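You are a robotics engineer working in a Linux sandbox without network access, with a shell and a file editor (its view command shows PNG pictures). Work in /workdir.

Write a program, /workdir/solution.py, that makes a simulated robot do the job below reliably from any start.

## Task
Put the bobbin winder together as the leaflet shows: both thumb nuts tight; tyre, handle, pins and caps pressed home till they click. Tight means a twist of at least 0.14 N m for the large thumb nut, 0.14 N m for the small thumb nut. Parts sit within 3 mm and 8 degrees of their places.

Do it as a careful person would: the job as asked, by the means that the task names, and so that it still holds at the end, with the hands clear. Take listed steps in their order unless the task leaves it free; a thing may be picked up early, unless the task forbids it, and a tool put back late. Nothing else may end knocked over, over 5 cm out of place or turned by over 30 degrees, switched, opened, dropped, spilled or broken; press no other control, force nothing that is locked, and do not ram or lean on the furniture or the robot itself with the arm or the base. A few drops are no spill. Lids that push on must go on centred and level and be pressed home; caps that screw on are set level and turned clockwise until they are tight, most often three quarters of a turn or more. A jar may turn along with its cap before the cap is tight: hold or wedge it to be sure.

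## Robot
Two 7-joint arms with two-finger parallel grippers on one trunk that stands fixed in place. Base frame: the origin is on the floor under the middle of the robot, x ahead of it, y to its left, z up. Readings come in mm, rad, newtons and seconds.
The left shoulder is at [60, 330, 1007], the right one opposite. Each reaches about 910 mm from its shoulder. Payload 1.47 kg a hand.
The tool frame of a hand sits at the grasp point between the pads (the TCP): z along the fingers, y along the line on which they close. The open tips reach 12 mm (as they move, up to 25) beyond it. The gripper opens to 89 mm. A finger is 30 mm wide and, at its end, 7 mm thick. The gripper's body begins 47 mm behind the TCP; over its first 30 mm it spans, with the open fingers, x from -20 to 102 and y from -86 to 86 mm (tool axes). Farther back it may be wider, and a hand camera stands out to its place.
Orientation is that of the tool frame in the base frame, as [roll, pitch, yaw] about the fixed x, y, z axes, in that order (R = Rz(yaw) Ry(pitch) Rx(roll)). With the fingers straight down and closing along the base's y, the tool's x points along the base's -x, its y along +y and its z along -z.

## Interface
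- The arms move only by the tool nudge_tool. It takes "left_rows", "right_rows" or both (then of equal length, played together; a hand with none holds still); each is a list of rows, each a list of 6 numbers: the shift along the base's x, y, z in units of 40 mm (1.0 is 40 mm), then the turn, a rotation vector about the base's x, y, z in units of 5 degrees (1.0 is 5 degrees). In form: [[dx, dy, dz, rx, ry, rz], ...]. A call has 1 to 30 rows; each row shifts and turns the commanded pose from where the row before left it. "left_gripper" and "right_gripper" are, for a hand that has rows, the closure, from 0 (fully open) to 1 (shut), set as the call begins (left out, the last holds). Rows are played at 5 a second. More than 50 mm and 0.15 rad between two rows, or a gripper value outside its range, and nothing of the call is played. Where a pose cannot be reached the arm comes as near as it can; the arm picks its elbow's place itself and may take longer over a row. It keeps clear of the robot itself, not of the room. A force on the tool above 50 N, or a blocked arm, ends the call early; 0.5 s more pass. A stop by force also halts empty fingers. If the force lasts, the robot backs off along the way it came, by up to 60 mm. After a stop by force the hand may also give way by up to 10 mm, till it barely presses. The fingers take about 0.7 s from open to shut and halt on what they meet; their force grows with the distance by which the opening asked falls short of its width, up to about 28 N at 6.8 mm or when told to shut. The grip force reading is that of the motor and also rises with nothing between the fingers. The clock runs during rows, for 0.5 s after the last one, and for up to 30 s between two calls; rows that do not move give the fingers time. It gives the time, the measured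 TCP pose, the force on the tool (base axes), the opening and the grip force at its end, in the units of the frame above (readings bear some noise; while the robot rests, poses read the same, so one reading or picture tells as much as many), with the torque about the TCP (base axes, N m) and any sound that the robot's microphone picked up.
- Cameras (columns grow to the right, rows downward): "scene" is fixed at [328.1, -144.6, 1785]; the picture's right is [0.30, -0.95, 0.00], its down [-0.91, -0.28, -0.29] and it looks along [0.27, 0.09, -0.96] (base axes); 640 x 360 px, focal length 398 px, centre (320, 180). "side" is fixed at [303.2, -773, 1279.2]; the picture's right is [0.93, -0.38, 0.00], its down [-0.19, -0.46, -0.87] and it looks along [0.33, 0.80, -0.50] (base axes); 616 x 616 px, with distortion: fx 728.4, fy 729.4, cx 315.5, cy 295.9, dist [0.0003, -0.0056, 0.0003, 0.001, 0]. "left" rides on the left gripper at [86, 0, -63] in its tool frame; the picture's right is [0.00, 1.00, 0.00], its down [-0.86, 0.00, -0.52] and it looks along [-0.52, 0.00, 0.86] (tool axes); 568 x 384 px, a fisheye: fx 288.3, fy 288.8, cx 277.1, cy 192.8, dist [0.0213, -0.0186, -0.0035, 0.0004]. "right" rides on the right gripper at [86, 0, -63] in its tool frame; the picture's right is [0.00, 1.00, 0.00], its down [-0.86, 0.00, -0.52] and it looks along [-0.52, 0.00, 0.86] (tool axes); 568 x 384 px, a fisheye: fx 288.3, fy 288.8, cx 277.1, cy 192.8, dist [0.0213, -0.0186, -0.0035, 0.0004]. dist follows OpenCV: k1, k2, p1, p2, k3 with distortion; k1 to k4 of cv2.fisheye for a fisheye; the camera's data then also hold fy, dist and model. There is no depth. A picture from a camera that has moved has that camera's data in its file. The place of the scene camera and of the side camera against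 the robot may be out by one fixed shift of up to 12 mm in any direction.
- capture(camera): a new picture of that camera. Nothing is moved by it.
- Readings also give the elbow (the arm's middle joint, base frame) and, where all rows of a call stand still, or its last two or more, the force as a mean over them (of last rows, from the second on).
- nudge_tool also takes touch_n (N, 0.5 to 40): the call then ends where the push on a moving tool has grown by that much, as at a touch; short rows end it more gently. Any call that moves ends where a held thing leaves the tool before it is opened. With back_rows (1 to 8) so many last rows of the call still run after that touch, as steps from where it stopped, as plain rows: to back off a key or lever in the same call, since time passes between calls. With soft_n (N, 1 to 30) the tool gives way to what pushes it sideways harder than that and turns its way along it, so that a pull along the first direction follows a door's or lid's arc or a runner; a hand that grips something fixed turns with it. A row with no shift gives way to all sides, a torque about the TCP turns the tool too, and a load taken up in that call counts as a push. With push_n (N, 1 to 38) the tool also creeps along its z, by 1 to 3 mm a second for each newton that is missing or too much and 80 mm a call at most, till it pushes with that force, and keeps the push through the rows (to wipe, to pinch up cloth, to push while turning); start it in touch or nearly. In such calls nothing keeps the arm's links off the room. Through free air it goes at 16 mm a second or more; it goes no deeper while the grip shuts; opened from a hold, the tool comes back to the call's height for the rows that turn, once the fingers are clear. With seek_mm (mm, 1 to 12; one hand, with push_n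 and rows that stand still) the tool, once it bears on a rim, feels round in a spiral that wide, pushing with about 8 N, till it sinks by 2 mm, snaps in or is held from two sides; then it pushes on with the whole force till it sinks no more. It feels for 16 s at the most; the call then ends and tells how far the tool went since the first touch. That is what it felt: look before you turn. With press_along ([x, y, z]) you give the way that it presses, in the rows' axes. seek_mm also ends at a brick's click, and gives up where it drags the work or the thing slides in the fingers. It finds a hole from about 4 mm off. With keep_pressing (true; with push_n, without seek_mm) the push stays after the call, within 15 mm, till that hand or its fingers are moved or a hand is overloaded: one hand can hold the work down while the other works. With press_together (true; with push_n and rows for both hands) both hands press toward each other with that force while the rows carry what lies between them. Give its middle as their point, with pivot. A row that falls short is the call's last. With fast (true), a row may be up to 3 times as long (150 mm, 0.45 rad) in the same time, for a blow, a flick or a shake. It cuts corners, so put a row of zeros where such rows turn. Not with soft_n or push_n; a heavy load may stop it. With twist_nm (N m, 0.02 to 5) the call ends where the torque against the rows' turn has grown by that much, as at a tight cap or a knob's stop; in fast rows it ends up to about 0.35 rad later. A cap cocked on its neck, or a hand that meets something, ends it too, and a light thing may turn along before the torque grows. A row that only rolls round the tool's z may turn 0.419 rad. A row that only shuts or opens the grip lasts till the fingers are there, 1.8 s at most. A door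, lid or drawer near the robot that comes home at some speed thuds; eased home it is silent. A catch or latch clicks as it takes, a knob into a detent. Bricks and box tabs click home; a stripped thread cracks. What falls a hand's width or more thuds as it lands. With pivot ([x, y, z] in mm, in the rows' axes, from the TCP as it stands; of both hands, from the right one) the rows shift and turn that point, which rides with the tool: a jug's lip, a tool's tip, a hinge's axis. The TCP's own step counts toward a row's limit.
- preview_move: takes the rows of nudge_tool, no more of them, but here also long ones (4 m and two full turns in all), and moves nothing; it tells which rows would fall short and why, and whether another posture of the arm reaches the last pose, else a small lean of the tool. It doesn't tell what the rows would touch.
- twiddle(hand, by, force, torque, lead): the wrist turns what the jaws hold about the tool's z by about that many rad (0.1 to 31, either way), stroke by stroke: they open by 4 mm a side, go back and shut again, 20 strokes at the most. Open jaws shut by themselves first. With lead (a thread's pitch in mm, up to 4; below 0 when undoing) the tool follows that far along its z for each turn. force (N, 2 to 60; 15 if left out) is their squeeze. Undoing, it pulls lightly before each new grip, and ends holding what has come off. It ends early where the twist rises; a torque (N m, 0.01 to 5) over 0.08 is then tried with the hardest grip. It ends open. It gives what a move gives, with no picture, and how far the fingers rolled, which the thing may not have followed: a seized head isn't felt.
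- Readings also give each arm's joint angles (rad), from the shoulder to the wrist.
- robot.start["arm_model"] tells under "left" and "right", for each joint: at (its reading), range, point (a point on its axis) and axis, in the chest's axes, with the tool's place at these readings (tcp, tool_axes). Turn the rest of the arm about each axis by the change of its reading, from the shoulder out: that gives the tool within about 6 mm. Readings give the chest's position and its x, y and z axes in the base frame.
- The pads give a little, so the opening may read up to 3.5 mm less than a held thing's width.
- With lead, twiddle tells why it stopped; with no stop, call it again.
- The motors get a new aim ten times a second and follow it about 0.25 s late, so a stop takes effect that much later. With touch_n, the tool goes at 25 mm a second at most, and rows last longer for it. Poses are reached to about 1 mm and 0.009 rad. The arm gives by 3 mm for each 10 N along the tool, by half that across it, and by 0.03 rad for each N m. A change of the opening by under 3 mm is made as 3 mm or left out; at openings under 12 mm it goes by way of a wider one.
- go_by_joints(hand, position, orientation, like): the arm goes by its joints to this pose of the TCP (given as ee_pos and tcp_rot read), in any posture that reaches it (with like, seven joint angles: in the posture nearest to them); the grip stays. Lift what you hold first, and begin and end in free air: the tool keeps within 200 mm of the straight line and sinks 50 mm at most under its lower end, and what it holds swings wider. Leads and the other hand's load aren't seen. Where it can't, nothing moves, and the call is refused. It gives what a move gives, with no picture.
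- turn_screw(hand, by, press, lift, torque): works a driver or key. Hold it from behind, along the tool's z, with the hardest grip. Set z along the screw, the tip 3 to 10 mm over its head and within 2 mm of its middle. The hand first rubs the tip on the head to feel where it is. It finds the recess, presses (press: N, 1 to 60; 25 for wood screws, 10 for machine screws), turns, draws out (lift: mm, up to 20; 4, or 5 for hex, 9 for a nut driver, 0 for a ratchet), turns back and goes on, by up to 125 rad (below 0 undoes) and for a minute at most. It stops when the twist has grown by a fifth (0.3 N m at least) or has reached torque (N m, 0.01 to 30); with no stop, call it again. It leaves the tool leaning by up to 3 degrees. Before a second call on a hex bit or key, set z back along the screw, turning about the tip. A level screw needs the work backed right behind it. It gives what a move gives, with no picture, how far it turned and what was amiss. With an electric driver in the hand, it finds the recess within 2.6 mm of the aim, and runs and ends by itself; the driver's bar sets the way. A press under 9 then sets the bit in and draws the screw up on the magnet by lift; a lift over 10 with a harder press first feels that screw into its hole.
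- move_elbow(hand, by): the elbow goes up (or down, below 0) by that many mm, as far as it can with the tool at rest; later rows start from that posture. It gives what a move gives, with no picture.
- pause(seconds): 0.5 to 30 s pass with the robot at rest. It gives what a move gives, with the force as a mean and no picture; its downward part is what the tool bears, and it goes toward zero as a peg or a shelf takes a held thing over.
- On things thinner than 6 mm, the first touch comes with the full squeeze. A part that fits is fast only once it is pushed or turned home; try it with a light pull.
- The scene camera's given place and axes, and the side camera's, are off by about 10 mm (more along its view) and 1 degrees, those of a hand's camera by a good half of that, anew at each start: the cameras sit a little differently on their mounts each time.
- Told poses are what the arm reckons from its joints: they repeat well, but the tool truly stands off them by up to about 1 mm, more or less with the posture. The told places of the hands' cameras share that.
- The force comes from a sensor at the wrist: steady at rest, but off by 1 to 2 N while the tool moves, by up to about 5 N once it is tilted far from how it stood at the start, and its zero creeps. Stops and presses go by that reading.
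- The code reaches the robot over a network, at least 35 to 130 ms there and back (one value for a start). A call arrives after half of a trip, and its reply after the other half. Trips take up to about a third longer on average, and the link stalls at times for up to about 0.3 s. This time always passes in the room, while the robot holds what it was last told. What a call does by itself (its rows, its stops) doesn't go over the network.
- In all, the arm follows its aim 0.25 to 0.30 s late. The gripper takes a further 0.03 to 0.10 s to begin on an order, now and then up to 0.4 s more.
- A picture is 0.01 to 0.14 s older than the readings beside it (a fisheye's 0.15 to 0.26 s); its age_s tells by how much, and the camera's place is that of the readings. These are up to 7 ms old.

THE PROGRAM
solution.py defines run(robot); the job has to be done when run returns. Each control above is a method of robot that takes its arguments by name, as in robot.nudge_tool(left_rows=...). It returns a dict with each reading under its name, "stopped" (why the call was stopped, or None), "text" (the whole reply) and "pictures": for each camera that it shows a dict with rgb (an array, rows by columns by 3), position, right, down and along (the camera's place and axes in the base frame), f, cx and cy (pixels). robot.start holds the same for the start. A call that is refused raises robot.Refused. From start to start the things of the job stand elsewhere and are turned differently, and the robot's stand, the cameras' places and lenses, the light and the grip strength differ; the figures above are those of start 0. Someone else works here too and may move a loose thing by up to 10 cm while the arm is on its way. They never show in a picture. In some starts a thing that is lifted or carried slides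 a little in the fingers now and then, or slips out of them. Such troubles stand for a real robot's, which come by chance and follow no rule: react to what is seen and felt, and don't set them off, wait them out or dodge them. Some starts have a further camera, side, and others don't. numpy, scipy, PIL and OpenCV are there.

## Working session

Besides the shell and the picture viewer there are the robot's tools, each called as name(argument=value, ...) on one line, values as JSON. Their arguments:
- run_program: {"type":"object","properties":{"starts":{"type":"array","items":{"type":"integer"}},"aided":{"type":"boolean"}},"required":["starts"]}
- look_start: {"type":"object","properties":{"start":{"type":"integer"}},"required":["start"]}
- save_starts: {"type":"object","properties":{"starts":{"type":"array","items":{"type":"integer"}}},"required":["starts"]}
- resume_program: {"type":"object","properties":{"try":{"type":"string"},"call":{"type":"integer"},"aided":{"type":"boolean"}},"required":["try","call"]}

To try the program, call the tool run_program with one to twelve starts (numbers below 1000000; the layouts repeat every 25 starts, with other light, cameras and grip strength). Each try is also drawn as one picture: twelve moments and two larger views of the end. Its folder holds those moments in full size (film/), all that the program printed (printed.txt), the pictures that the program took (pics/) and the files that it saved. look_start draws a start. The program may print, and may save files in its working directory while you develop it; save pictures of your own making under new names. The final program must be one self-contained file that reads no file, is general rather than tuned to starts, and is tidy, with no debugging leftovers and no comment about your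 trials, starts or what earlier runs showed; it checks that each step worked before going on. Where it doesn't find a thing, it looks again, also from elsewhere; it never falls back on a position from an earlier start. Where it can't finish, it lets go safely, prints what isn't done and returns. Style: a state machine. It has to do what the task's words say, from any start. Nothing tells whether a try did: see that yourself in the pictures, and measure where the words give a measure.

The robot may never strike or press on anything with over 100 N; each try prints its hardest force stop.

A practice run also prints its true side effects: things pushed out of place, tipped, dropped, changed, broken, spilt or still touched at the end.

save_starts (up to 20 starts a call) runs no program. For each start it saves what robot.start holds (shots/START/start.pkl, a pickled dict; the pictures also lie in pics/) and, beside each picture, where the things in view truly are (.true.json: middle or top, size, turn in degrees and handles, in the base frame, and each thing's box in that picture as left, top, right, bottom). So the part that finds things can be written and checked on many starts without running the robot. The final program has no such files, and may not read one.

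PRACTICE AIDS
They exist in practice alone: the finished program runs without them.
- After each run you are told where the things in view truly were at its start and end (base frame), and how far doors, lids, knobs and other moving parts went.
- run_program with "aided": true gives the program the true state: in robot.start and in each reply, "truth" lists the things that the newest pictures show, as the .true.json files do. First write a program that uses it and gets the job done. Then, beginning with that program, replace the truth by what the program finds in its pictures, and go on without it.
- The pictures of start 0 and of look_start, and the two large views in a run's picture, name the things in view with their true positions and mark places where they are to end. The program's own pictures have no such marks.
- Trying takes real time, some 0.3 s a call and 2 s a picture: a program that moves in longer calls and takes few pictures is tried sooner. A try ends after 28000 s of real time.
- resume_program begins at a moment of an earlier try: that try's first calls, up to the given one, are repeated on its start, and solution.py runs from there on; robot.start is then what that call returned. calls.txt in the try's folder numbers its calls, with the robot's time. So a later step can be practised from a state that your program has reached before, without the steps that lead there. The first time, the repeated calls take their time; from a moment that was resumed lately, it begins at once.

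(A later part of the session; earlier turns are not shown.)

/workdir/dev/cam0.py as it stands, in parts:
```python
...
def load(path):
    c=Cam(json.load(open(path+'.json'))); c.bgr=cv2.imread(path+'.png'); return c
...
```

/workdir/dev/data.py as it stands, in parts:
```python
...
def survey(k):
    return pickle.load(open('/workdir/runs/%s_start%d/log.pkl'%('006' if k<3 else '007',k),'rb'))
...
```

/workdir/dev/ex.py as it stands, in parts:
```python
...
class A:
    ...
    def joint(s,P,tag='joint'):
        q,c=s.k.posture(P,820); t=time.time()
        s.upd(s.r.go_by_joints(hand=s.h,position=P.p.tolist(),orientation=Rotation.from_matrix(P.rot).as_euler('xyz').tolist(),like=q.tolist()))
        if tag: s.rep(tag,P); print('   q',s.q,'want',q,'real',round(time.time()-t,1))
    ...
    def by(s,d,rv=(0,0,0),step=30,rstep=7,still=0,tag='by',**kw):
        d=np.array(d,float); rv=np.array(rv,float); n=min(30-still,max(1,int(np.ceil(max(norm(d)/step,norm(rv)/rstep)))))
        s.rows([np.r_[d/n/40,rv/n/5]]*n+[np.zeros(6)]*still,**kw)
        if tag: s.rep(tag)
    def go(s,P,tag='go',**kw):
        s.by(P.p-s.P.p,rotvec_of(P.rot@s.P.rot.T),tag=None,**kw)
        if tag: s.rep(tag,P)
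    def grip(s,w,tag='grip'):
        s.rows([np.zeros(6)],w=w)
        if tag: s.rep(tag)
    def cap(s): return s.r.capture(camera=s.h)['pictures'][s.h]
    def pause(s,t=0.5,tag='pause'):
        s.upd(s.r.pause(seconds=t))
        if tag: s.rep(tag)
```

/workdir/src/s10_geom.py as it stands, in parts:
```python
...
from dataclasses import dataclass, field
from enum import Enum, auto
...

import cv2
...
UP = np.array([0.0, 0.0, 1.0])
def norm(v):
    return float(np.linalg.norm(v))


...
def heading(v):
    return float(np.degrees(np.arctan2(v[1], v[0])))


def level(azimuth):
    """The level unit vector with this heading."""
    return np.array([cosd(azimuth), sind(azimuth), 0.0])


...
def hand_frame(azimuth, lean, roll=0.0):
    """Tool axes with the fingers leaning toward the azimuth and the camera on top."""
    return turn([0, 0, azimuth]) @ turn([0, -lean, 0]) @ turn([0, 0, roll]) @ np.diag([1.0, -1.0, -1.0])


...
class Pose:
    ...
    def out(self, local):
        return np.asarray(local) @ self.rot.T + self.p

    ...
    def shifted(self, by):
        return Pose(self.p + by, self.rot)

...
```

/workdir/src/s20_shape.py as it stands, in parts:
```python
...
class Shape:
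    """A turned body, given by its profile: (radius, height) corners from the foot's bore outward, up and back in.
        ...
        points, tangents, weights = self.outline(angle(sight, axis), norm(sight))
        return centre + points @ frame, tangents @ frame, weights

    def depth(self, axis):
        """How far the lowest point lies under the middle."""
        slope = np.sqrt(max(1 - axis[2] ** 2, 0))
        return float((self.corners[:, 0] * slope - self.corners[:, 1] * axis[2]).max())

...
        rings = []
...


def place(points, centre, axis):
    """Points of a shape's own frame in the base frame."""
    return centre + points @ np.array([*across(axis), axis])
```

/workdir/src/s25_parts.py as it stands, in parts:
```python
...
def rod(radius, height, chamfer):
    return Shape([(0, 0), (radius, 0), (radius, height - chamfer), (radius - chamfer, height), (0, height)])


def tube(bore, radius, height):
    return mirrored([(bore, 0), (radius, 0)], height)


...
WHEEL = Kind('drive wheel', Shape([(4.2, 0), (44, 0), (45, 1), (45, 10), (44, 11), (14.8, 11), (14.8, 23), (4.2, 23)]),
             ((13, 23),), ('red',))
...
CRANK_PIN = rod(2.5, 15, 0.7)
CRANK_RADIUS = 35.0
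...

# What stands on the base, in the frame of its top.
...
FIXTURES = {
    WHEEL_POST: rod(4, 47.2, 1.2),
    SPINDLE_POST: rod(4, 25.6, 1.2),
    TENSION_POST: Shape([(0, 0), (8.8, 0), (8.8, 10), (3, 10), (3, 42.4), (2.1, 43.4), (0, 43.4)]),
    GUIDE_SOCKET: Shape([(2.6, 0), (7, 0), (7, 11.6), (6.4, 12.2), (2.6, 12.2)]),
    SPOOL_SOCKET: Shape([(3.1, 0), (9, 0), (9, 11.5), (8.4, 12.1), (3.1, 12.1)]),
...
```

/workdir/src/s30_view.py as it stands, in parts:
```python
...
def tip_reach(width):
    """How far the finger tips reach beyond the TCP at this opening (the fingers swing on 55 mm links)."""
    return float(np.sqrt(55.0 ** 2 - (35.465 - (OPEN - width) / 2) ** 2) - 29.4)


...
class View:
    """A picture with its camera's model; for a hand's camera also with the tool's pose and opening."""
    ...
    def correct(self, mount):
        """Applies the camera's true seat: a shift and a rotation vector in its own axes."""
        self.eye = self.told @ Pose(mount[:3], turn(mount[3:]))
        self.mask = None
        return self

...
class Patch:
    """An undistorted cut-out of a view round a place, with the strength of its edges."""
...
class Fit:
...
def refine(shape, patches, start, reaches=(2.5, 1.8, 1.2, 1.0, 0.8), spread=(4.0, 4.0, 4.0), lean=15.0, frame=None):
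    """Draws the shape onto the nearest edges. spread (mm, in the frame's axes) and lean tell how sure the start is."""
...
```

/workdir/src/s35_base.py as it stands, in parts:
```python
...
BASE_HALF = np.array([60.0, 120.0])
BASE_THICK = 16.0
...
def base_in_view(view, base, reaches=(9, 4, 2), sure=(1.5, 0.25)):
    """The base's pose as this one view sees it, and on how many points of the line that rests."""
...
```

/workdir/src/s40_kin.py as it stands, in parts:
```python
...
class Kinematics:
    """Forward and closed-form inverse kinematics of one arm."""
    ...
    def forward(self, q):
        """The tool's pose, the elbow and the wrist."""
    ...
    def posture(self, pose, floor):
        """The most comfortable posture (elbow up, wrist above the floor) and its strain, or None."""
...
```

View /tmp/a.png

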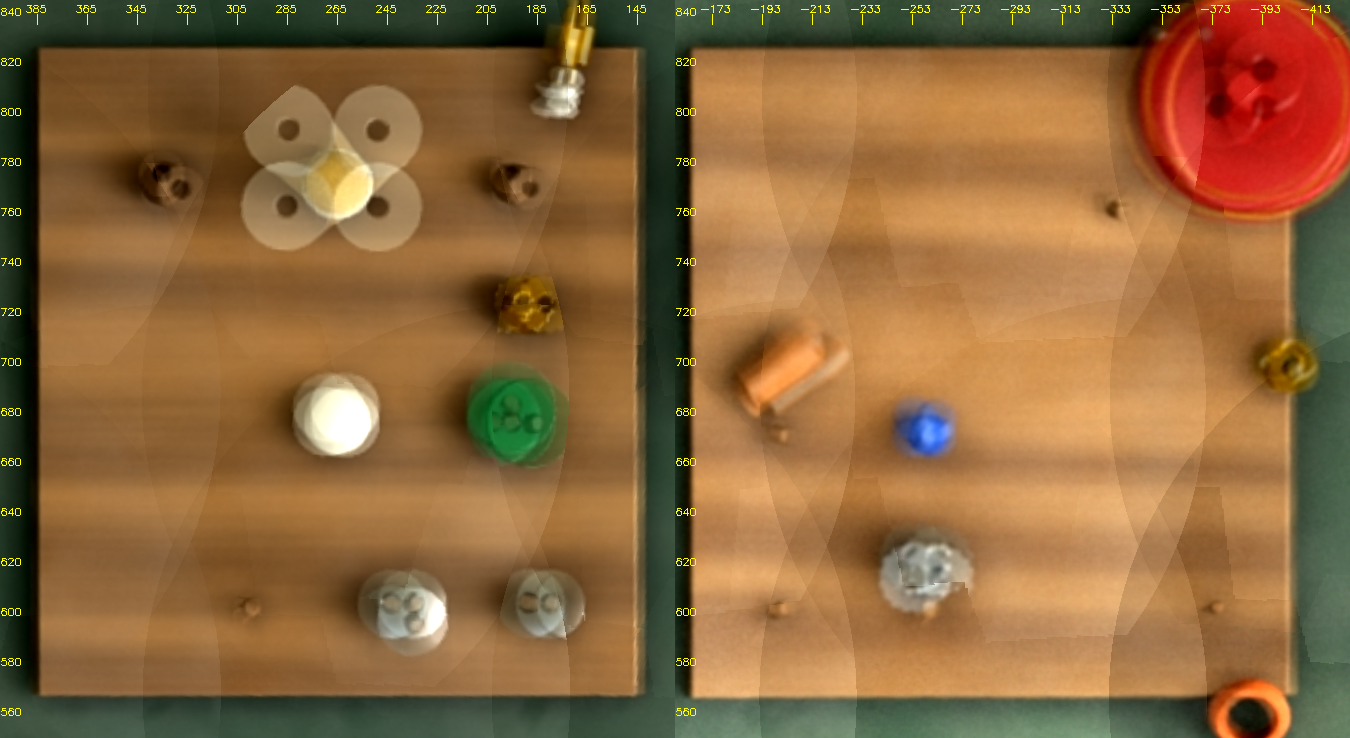

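```bash
cd /workdir && ls src && cat > src/s45_room.py <<'EOF'
from s35_base import *
from s40_kin import *
# ----------------------------------------------------------------------------
# The room as a map of heights, and the hand as a cloud of points
# ----------------------------------------------------------------------------

BOARD_HALF = np.array([130.0, 120.0])
BOARD_THICK = 8.0
PEG, SOCKET = rod(3.5, 7, 0.8), tube(3, 8, 12)
BOSS = Shape([(0, 0), (6, 0), (6, 8), (2.5, 8), (2.5, 14), (0, 14)])
BOARD_PEGS = (
    {(-95, -85): BOSS, (-95, -25): BOSS, (-95, 30): PEG, (-20, -70): BOSS, (-20, 0): PEG,
     (75, -70): SOCKET, (75, 0): PEG, (75, 70): SOCKET},
    {(-95, 87): PEG, (-95, 25): PEG, (-95, -89): PEG, (-25, 87): PEG, (-25, 25): PEG, (65, -48): PEG},
)


@dataclass(eq=False)
class Body:
    """A turned thing in the room; a part of the kit has a kind, and a wheel also the direction of its crank."""

    shape: Shape
    centre: np.ndarray
    axis: np.ndarray
    kind: Kind = None
    crank: np.ndarray = None

    @property
    def foot(self):
        return self.centre - self.axis * self.shape.height / 2

    def moved(self, pose):
        crank = None if self.crank is None else pose.rot @ self.crank
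        return Body(self.shape, pose.out(self.centre), pose.rot @ self.axis, self.kind, crank)

    def crank_pin(self):
        centre = self.foot + CRANK_RADIUS * self.crank + (WHEEL_FACE + CRANK_PIN.height / 2) * self.axis
        return Body(CRANK_PIN, centre, self.axis)

    def points(self):
        points = place(self.shape.skin, self.centre, self.axis)
        return points if self.crank is None else np.r_[points, self.crank_pin().points()]


def standing(shape, pose, spot, lift=0.0, kind=None):
    """A body that stands at this spot of a level frame."""
    return Body(shape, pose.out([*spot, lift + shape.height / 2]), UP, kind)


class Relief:
    """Heights on a millimetre grid round a place."""

    def __init__(self, middle, half, floor):
        self.corner = np.round(np.asarray(middle[:2]) - half)
        self.heights = np.full((2 * np.broadcast_to(half, 2)).astype(int), floor, np.float32)
        self.grown = {}

    def cells(self, points):
        index = (points[..., :2] - self.corner + 0.5).astype(np.int32)
        return (np.clip(index[..., 0], 0, self.heights.shape[0] - 1),
                np.clip(index[..., 1], 0, self.heights.shape[1] - 1))

    def add_points(self, points):
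        np.maximum.at(self.heights, self.cells(points), points[:, 2].astype(np.float32))
        return self

    def add_plate(self, top, half):
        corners = top.out(np.c_[np.array([[1, 1], [1, -1], [-1, -1], [-1, 1]]) * half, np.zeros(4)])
        mask = np.zeros(self.heights.shape, np.uint8)
        cv2.fillConvexPoly(mask, np.round((corners[:, :2] - self.corner)[:, ::-1] * 16).astype(np.int32), 1, shift=4)
        self.heights[mask > 0] = np.maximum(self.heights[mask > 0], top.p[2])

    def under(self, points, margin=0):
        """The greatest height within this margin of each point."""
        if margin not in self.grown:
            kernel = cv2.getStructuringElement(cv2.MORPH_ELLIPSE, (2 * margin + 1,) * 2)
            self.grown[margin] = cv2.dilate(self.heights, kernel)
        return self.grown[margin][self.cells(points)]

    def gap(self, points, margin):
        """How far the lowest of these points (along the last axis but one) stays above the heights."""
        return (points[..., 2] - self.under(points, margin)).min(-1)


class Room:
    """All that is known of the work place."""

    def __init__(self, base):
        self.base = base
        self.table = base.p[2] - BASE_THICK
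        self.boards = []        # (pose of the top, pegs)
        self.bulky = np.zeros((0, 3))
        self.front = -np.inf    # where the table ends toward the robot
        self.loose = []
        self.fitted = {}        # step: body in the frame of the base

    def mounted(self):
        fixtures = [standing(shape, self.base, spot) for spot, shape in FIXTURES.items()]
        return fixtures + [body.moved(self.base) for body in self.fitted.values()]

    def pegs(self):
        return [standing(shape, top, spot) for top, pegs in self.boards for spot, shape in pegs.items()]

    def ground(self, middle, half):
        """The table with the boards and the base's plate."""
        relief = Relief(middle, half, self.table)
        for top, _ in self.boards:
            relief.add_plate(top, BOARD_HALF)
        relief.add_plate(self.base, BASE_HALF)
        return relief

    def relief(self, middle, half=280, without=()):
        relief = self.ground(middle, half)
        inside = (np.abs(self.bulky[:, :2] - middle[:2]) < half).all(1)
        relief.add_points(self.bulky[inside])
        for body in self.mounted() + self.pegs() + self.loose:
            if body not in without and (np.abs(body.centre[:2] - middle[:2]) < half).all():
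                relief.add_points(body.points())
        return relief


def prism(outline, half, spacing):
    """Points on a prism: its outline (n x 2) gives the last two coordinates, and it spans +-half in the first."""
    outline = np.array(outline, float)
    rim = np.concatenate([np.linspace(a, b, int(np.ceil(norm(b - a) / spacing)), endpoint=False)
                          for a, b in zip(outline, np.roll(outline, -1, 0))])
    grid = np.stack(np.meshgrid(*(np.arange(lo, hi, spacing) for lo, hi in zip(rim.min(0), rim.max(0)))), -1)
    face = np.array([p for p in grid.reshape(-1, 2)
                     if cv2.pointPolygonTest(outline.astype(np.float32), tuple(p), True) > spacing / 2]).reshape(-1, 2)
    layers = np.linspace(-half, half, int(np.ceil(2 * half / spacing)) + 1)
    return np.concatenate([np.c_[np.full(len(rim), x), rim] for x in layers]
                          + [np.c_[np.full(len(face), x), face] for x in (-half, half)])


PAD_HALF, PAD_LENGTH = 16.0, 38.0
FINGER = np.r_[prism([(0, 0), (7, 0), (7, -PAD_LENGTH), (0, -PAD_LENGTH)], PAD_HALF, 3.6),
               prism([(8, -8), (12, -8), (12, -PAD_LENGTH), (8, -PAD_LENGTH)], 11, 4.5)]
KNUCKLE = prism([(7, -38), (18, -38), (32, -60), (53, -72), (12, -72)], 17, 10)
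HOUSING = np.concatenate([
    prism([(-26, -47), (26, -47), (38, -85), (38, -155), (-38, -155), (-38, -85)], 52, 14),
    prism([(-36, -84), (-59, -84), (-59, -122), (-36, -122)], 17, 12),
    prism([(78, -84), (101, -71), (111, -92), (89, -105), (38, -135), (38, -110)], 20, 10),
    prism([(-45, -155), (45, -155), (45, -290), (-45, -290)], 45, 30)])[:, [1, 0, 2]]


def hand_points(width):
    """Points of the fingers, and of the rest of the hand, in the tool's frame."""
    shift = np.array([0, width / 2, tip_reach(width)])
    fingers, knuckles = (np.r_[part + shift, (part + shift) * [1, -1, 1]] for part in (FINGER, KNUCKLE))
    return fingers, np.r_[knuckles, HOUSING]
EOF
python - <<'EOF'
import re
p='/workdir/src/s20_shape.py'; s=open(p).read()
old=s[s.index("    def skin(self, spacing):"):s.index("def place(")]
new='''    @cached_property
    def skin(self):
        """Points all over the surface, close enough for a millimetre grid."""
        rings = []
        for a, b, length in zip(self.corners[self.real], self.next[self.real], self.length[self.real]):
            for r, z in np.linspace(a, b, int(np.ceil(length / 0.7)), endpoint=False):
                around = np.linspace(0, 2 * np.pi, int(2 * np.pi * r / 0.7) + 1, endpoint=False)
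                rings.append(np.c_[r * np.cos(around), r * np.sin(around), np.full(len(around), z)])
        return np.concatenate(rings)


'''
s=s.replace(old,new); open(p,'w').write(s)
p='/workdir/src/s10_geom.py'; s=open(p).read()
s=s.replace("from enum import Enum, auto\n","from enum import Enum, auto\nfrom functools import cached_property\n"); open(p,'w').write(s)
p='/workdir/src/s25_parts.py'; s=open(p).read()
s=s.replace("CRANK_RADIUS = 35.0\n","CRANK_RADIUS = 35.0\nWHEEL_FACE = 11.0\n"); open(p,'w').write(s)
EOF
cd dev && cat > t4.py <<'EOF'
from draw import *; from data import *; from s45_room import *
print(len(FINGER),len(KNUCKLE),len(HOUSING))
log=pickle.load(open('/workdir/runs/008_start4/log.pkl','rb')); L=survey(4)
st=pickle.load(open('/workdir/shots/4/start.pkl','rb')); k=Kinematics(st['arm_model']['left'],np.array([0,0,1007.]))
room=Room(L['left']['base']); t=time.time(); R=room.relief(room.base.p); print(time.time()-t)
pts=np.concatenate(hand_points(88))
for i in range(40,56):
    a=log[i][2].tool; b=log[i+1][2].tool; low=lambda P:P.rot[0,0]>0.3 or P.p[2]<840
    a=a.shifted(UP*(70 if low(a) else 0 if log[i][0]==log[i+1][0] else 40)); b=b.shifted(UP*(70 if low(b) else 0))
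    qa,qb=k.posture(a,830)[0],k.posture(b,830)[0]
    if qa is None or qb is None: continue
    P=[k.forward(qa+(qb-qa)*s)[0] for s in np.linspace(0,1,40)]
    print(i,log[i+1][0],'gap %.0f'%min(R.gap(p.out(pts),3) for p in P),'sink %.0f'%(min(a.p[2],b.p[2])-min(p.p[2] for p in P)),qb-qa)
# crank pin
es=[e for e in log if 'wheel' in e[0]]; c=es[0][1]
f=refine(WHEEL.shape,[Patch(e[2],c,60) for e in es],Fit(c.astype(float),UP),(4,3,2,1.5,1)); print(f)
pc=f.centre+35*level(39)+UP*7; ps=[Patch(e[2],pc,20) for e in es]
for r in (2,2.5,3):
  for h in (13,15,17):
    g=max((refine(rod(r,h,.7),ps,Fit(f.centre+35*level(a)+UP*(h/2-.5),UP),(3,2,1.5,1),lean=.3,spread=(4,4,.3)) for a in range(30,70,4)),key=lambda g:g.match); d=g.centre-f.centre; print(r,h,round(g.match,2),np.hypot(*d[:2]),heading(d),d[2])
EOF
python t4.py
```

```text
__pycache__
s10_geom.py
s20_shape.py
s25_parts.py
s30_view.py
s35_base.py
s40_kin.py
376 91 549
0.008902549743652344
40 spost gap 74 sink 21 [-0.54 -0.23  0.71  0.15 -0.84 -0.14 -2.65]
41 spost gap 100 sink 5 [ 0.01 -0.04 -0.01  0.38  0.   -0.76  0.  ]
42 tpost gap 78 sink 28 [ 0.63  0.12 -0.79 -0.26  0.91  0.81  2.55]
43 tpost gap 72 sink 56 [-1.01  0.16  1.01 -0.57 -0.47  0.64 -0.98]
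44 tpost gap 90 sink 39 [ 0.65  0.   -0.47 -0.01 -0.85  0.01 -3.14]
45 tpost gap 114 sink 12 [-0.33 -0.42  0.24  0.73  0.42 -0.8   1.57]
46 tpost gap 137 sink 6 [ 0.   -0.   -0.    0.33 -0.   -0.75  0.  ]
47 gsock gap 82 sink 24 [ 0.46  0.46 -0.68 -0.86  0.81  1.03  2.69]
48 gsock gap 54 sink 17 [-0.46 -0.23  0.66  0.16 -0.8  -0.14 -2.69]
49 gsock gap 126 sink 5 [-0.01 -0.05  0.01  0.39 -0.   -0.75  0.  ]
50 ssock gap 79 sink 27 [ 0.51  0.2  -0.73 -0.39  0.87  0.85  2.62]
51 ssock gap 52 sink 55 [-0.83  0.33  0.96 -0.88 -0.52  0.76 -0.94]
52 ssock gap 54 sink 39 [ 0.52 -0.01 -0.46  0.01 -0.71 -0.01 -3.35]
53 ssock gap 86 sink 8 [-0.27 -0.57  0.24  1.02  0.35 -0.91  1.68]
54 ssock gap 93 sink 5 [ 0.01 -0.03 -0.01  0.37  0.   -0.76  0.  ]
Fit(centre=array([ 802.79, -389.25,  761.64]), axis=array([-0.01,  0.  ,  1.  ]), match=np.float64(0.46016906031300925), evidence=np.float64(77.87147637444002))
2 13 0.31 34.60716789521143 40.3750552348826 6.059604822382198
2 15 0.31 34.36206320072773 40.33128713561934 6.994536533217797
2 17 0.22 34.41203979922642 40.28950808947091 8.024113736705544
2.5 13 0.39 33.01171176858126 39.509330691002305 6.231443425385919
2.5 15 0.4 33.0242933073015 39.61987540978929 7.106228059481623
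2.5 17 0.36 32.918368610813715 39.515908469434684 8.034812897609072
3 13 0.4 33.47493324224811 39.428068232902 6.246890229411633
3 15 0.36 33.45165222943468 39.33082455913261 7.1551720918914725
3 17 0.29 33.42799948938635 39.13353117744836 8.120807860975447
```

```bash
cd /workdir && sed -i 's/CRANK_RADIUS = 35.0/CRANK_RADIUS = 33.0/' src/s25_parts.py && cat > dev/e1.py <<'EOF'
import sys; sys.path.insert(0,'/workdir/dev')
from ex import *
from s45_room import *
def run(robot):
    l,r=A(robot,'left'),A(robot,'right')
    L=pickle.load(open('/workdir/runs/007_start4/log.pkl','rb')); log=pickle.load(open('/workdir/runs/008_start4/log.pkl','rb'))
    def aim(P,R,d): return Pose(P-R@np.array([-.517,0,.856])*d-R@np.array([86,0,-63.]),R)
    r.joint(aim(np.array([737,-130,757.]),hand_frame(30,40),260),tag=None); r.grip(0,tag=None); r.pause(tag=None)
    def base(tag):
        b,n=base_in_view(View(r.cap(),r.P,r.w).correct(L['right']['mount']),L['right']['base'],(18,9,4,2),(6,1)); print(tag,b.p,round(heading(b.rot[:,0]),2),n)
    base('first')
    for i in (47,48,49,50,51,52):
        P=log[i][2].tool
        if i in (48,51,52):
            l.joint(P.shifted(UP*70),tag=None); base('up%d'%i); l.joint(P,tag=None); base('at%d'%i); l.by((0,0,70),tag=None)
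        else:
            l.joint(P,tag=None); base('at%d'%i)
            if i!=49: l.by((0,0,40),tag=None)
    r.joint(Pose(np.array([400,-480,1020.]),hand_frame(-20,0)),tag=None)
    l.by((0,0,40),tag=None)
    for lean,roll,w in ((0,0,20),(15,0,20),(30,0,20),(45,0,20),(35,180,20),(20,90,20),(0,0,34)):
        R=hand_frame(-30,lean,roll); pts=hand_points(w)[0]@R.T
        P=Pose(np.array([590,60,741-pts[:,2].min()+12]),R)
        l.joint(P.shifted(UP*90),tag=None); l.grip(w,tag=None); l.go(P,tag=None); l.by((0,0,-8),tag=None)
        l.by((0,0,-8),step=0.4,touch_n=3,tag=None); l.pause(tag=None)
        print(lean,roll,l.w,'low',round(l.P.out(hand_points(l.w)[0])[:,2].min(),2),l.F,l.o['stopped'])
        l.by((0,0,90),tag=None)
EOF
cp dev/e1.py solution.py
```

```text
(no output)
```

run_program(starts=[4], aided=true)

```text
start 4: the program ran to its end; ended at 123 s after 78 calls; force stops 0; side effects: none; picture: runs/009_start4/film.png
truly, at the start (base frame, mm): brass spacer middle [698.0, -404.0, 753.0], turned -134.0 degrees; brass spacer middle [525.0, -239.0, 745.0], turned 9.0 degrees; bobbin spindle middle [564.0, -132.0, 761.0], turned -35.0 degrees; brass bobbin middle [584.0, -469.0, 746.0], turned -96.0 degrees; drive wheel middle [803.0, -390.0, 761.0], turned 39.0 degrees; tension disc middle [602.0, 180.0, 758.0], turned -90.0 degrees; tension disc middle [602.0, 240.0, 758.0], turned -90.0 degrees; tension spring middle [532.0, 229.0, 746.0], turned 179.0 degrees; felt pad middle [677.0, 195.0, 758.0], turned -90.0 degrees; cotton spool middle [772.0, 265.0, 769.0], turned -90.0 degrees; rubber tyre middle [559.0, -389.0, 749.0], turned 59.0 degrees; bobbin cap middle [672.0, -260.0, 755.0], turned -90.0 degrees; large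 thumb nut middle [619.0, -261.0, 755.0], turned 143.0 degrees; crank handle middle [697.0, -202.0, 757.0], turned 128.0 degrees; small thumb nut middle [722.0, 190.0, 754.0], turned -62.0 degrees; spool pin middle [624.0, 457.0, 748.0], turned 9.0 degrees
truly, at the end (base frame, mm): brass spacer middle [698.0, -404.0, 753.0], turned -134.0 degrees; brass spacer middle [525.0, -239.0, 745.0], turned 9.0 degrees; bobbin spindle middle [564.0, -132.0, 761.0], turned -35.0 degrees; brass bobbin middle [584.0, -469.0, 746.0], turned -96.0 degrees; drive wheel middle [803.0, -390.0, 761.0], turned 39.0 degrees; tension disc middle [602.0, 180.0, 758.0], turned -90.0 degrees; tension disc middle [602.0, 240.0, 758.0], turned -90.0 degrees; tension spring middle [532.0, 229.0, 746.0], turned 179.0 degrees; felt pad middle [677.0, 195.0, 758.0], turned -90.0 degrees; cotton spool middle [772.0, 265.0, 769.0], turned -90.0 degrees; rubber tyre middle [559.0, -389.0, 749.0], turned 59.0 degrees; bobbin cap middle [672.0, -260.0, 755.0], turned -90.0 degrees; large thumb nut middle [619.0, -261.0, 755.0], turned 143.0 degrees; crank handle middle [697.0, -202.0, 757.0], turned 128.0 degrees; small thumb nut middle [722.0, 190.0, 754.0], turned -62.0 degrees; spool pin middle [624.0, 457.0, 748.0], turned 9.0 degrees
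first [736.17  -9.34 757.34] -0.07 116
at47 [736.13  -9.27 757.32] -0.08 115
up48 [736.12  -9.45 757.34] -0.08 116
at48 [736.19  -9.35 757.35] -0.07 98
at49 [736.08  -9.38 757.35] -0.07 103
at50 [736.08  -9.29 757.46] -0.07 105
up51 [736.14  -9.39 757.35] -0.07 115
at51 [736.22  -9.48 757.3 ] -0.07 115
up52 [736.12  -9.12 757.36] -0.06 115
at52 [736.35  -9.32 757.22] -0.08 115
0 0 19.6 low 739.75 [-0.3 -0.1 -0.1] None
15 0 19.6 low 739.43 [-0.5  0.  -0.1] None
30 0 19.6 low 739.21 [-0.3  0.1 -0.3] None
45 0 19.6 low 739.19 [-0.3  0.1 -0.2] None
35 180 19.6 low 739.2 [-0.4  0.2 -0.6] None
20 90 19.6 low 739.0 [-0.4 -0.1 -0.3] None
0 0 33.6 low 739.82 [-0.2  0.1 -0.5] None
```

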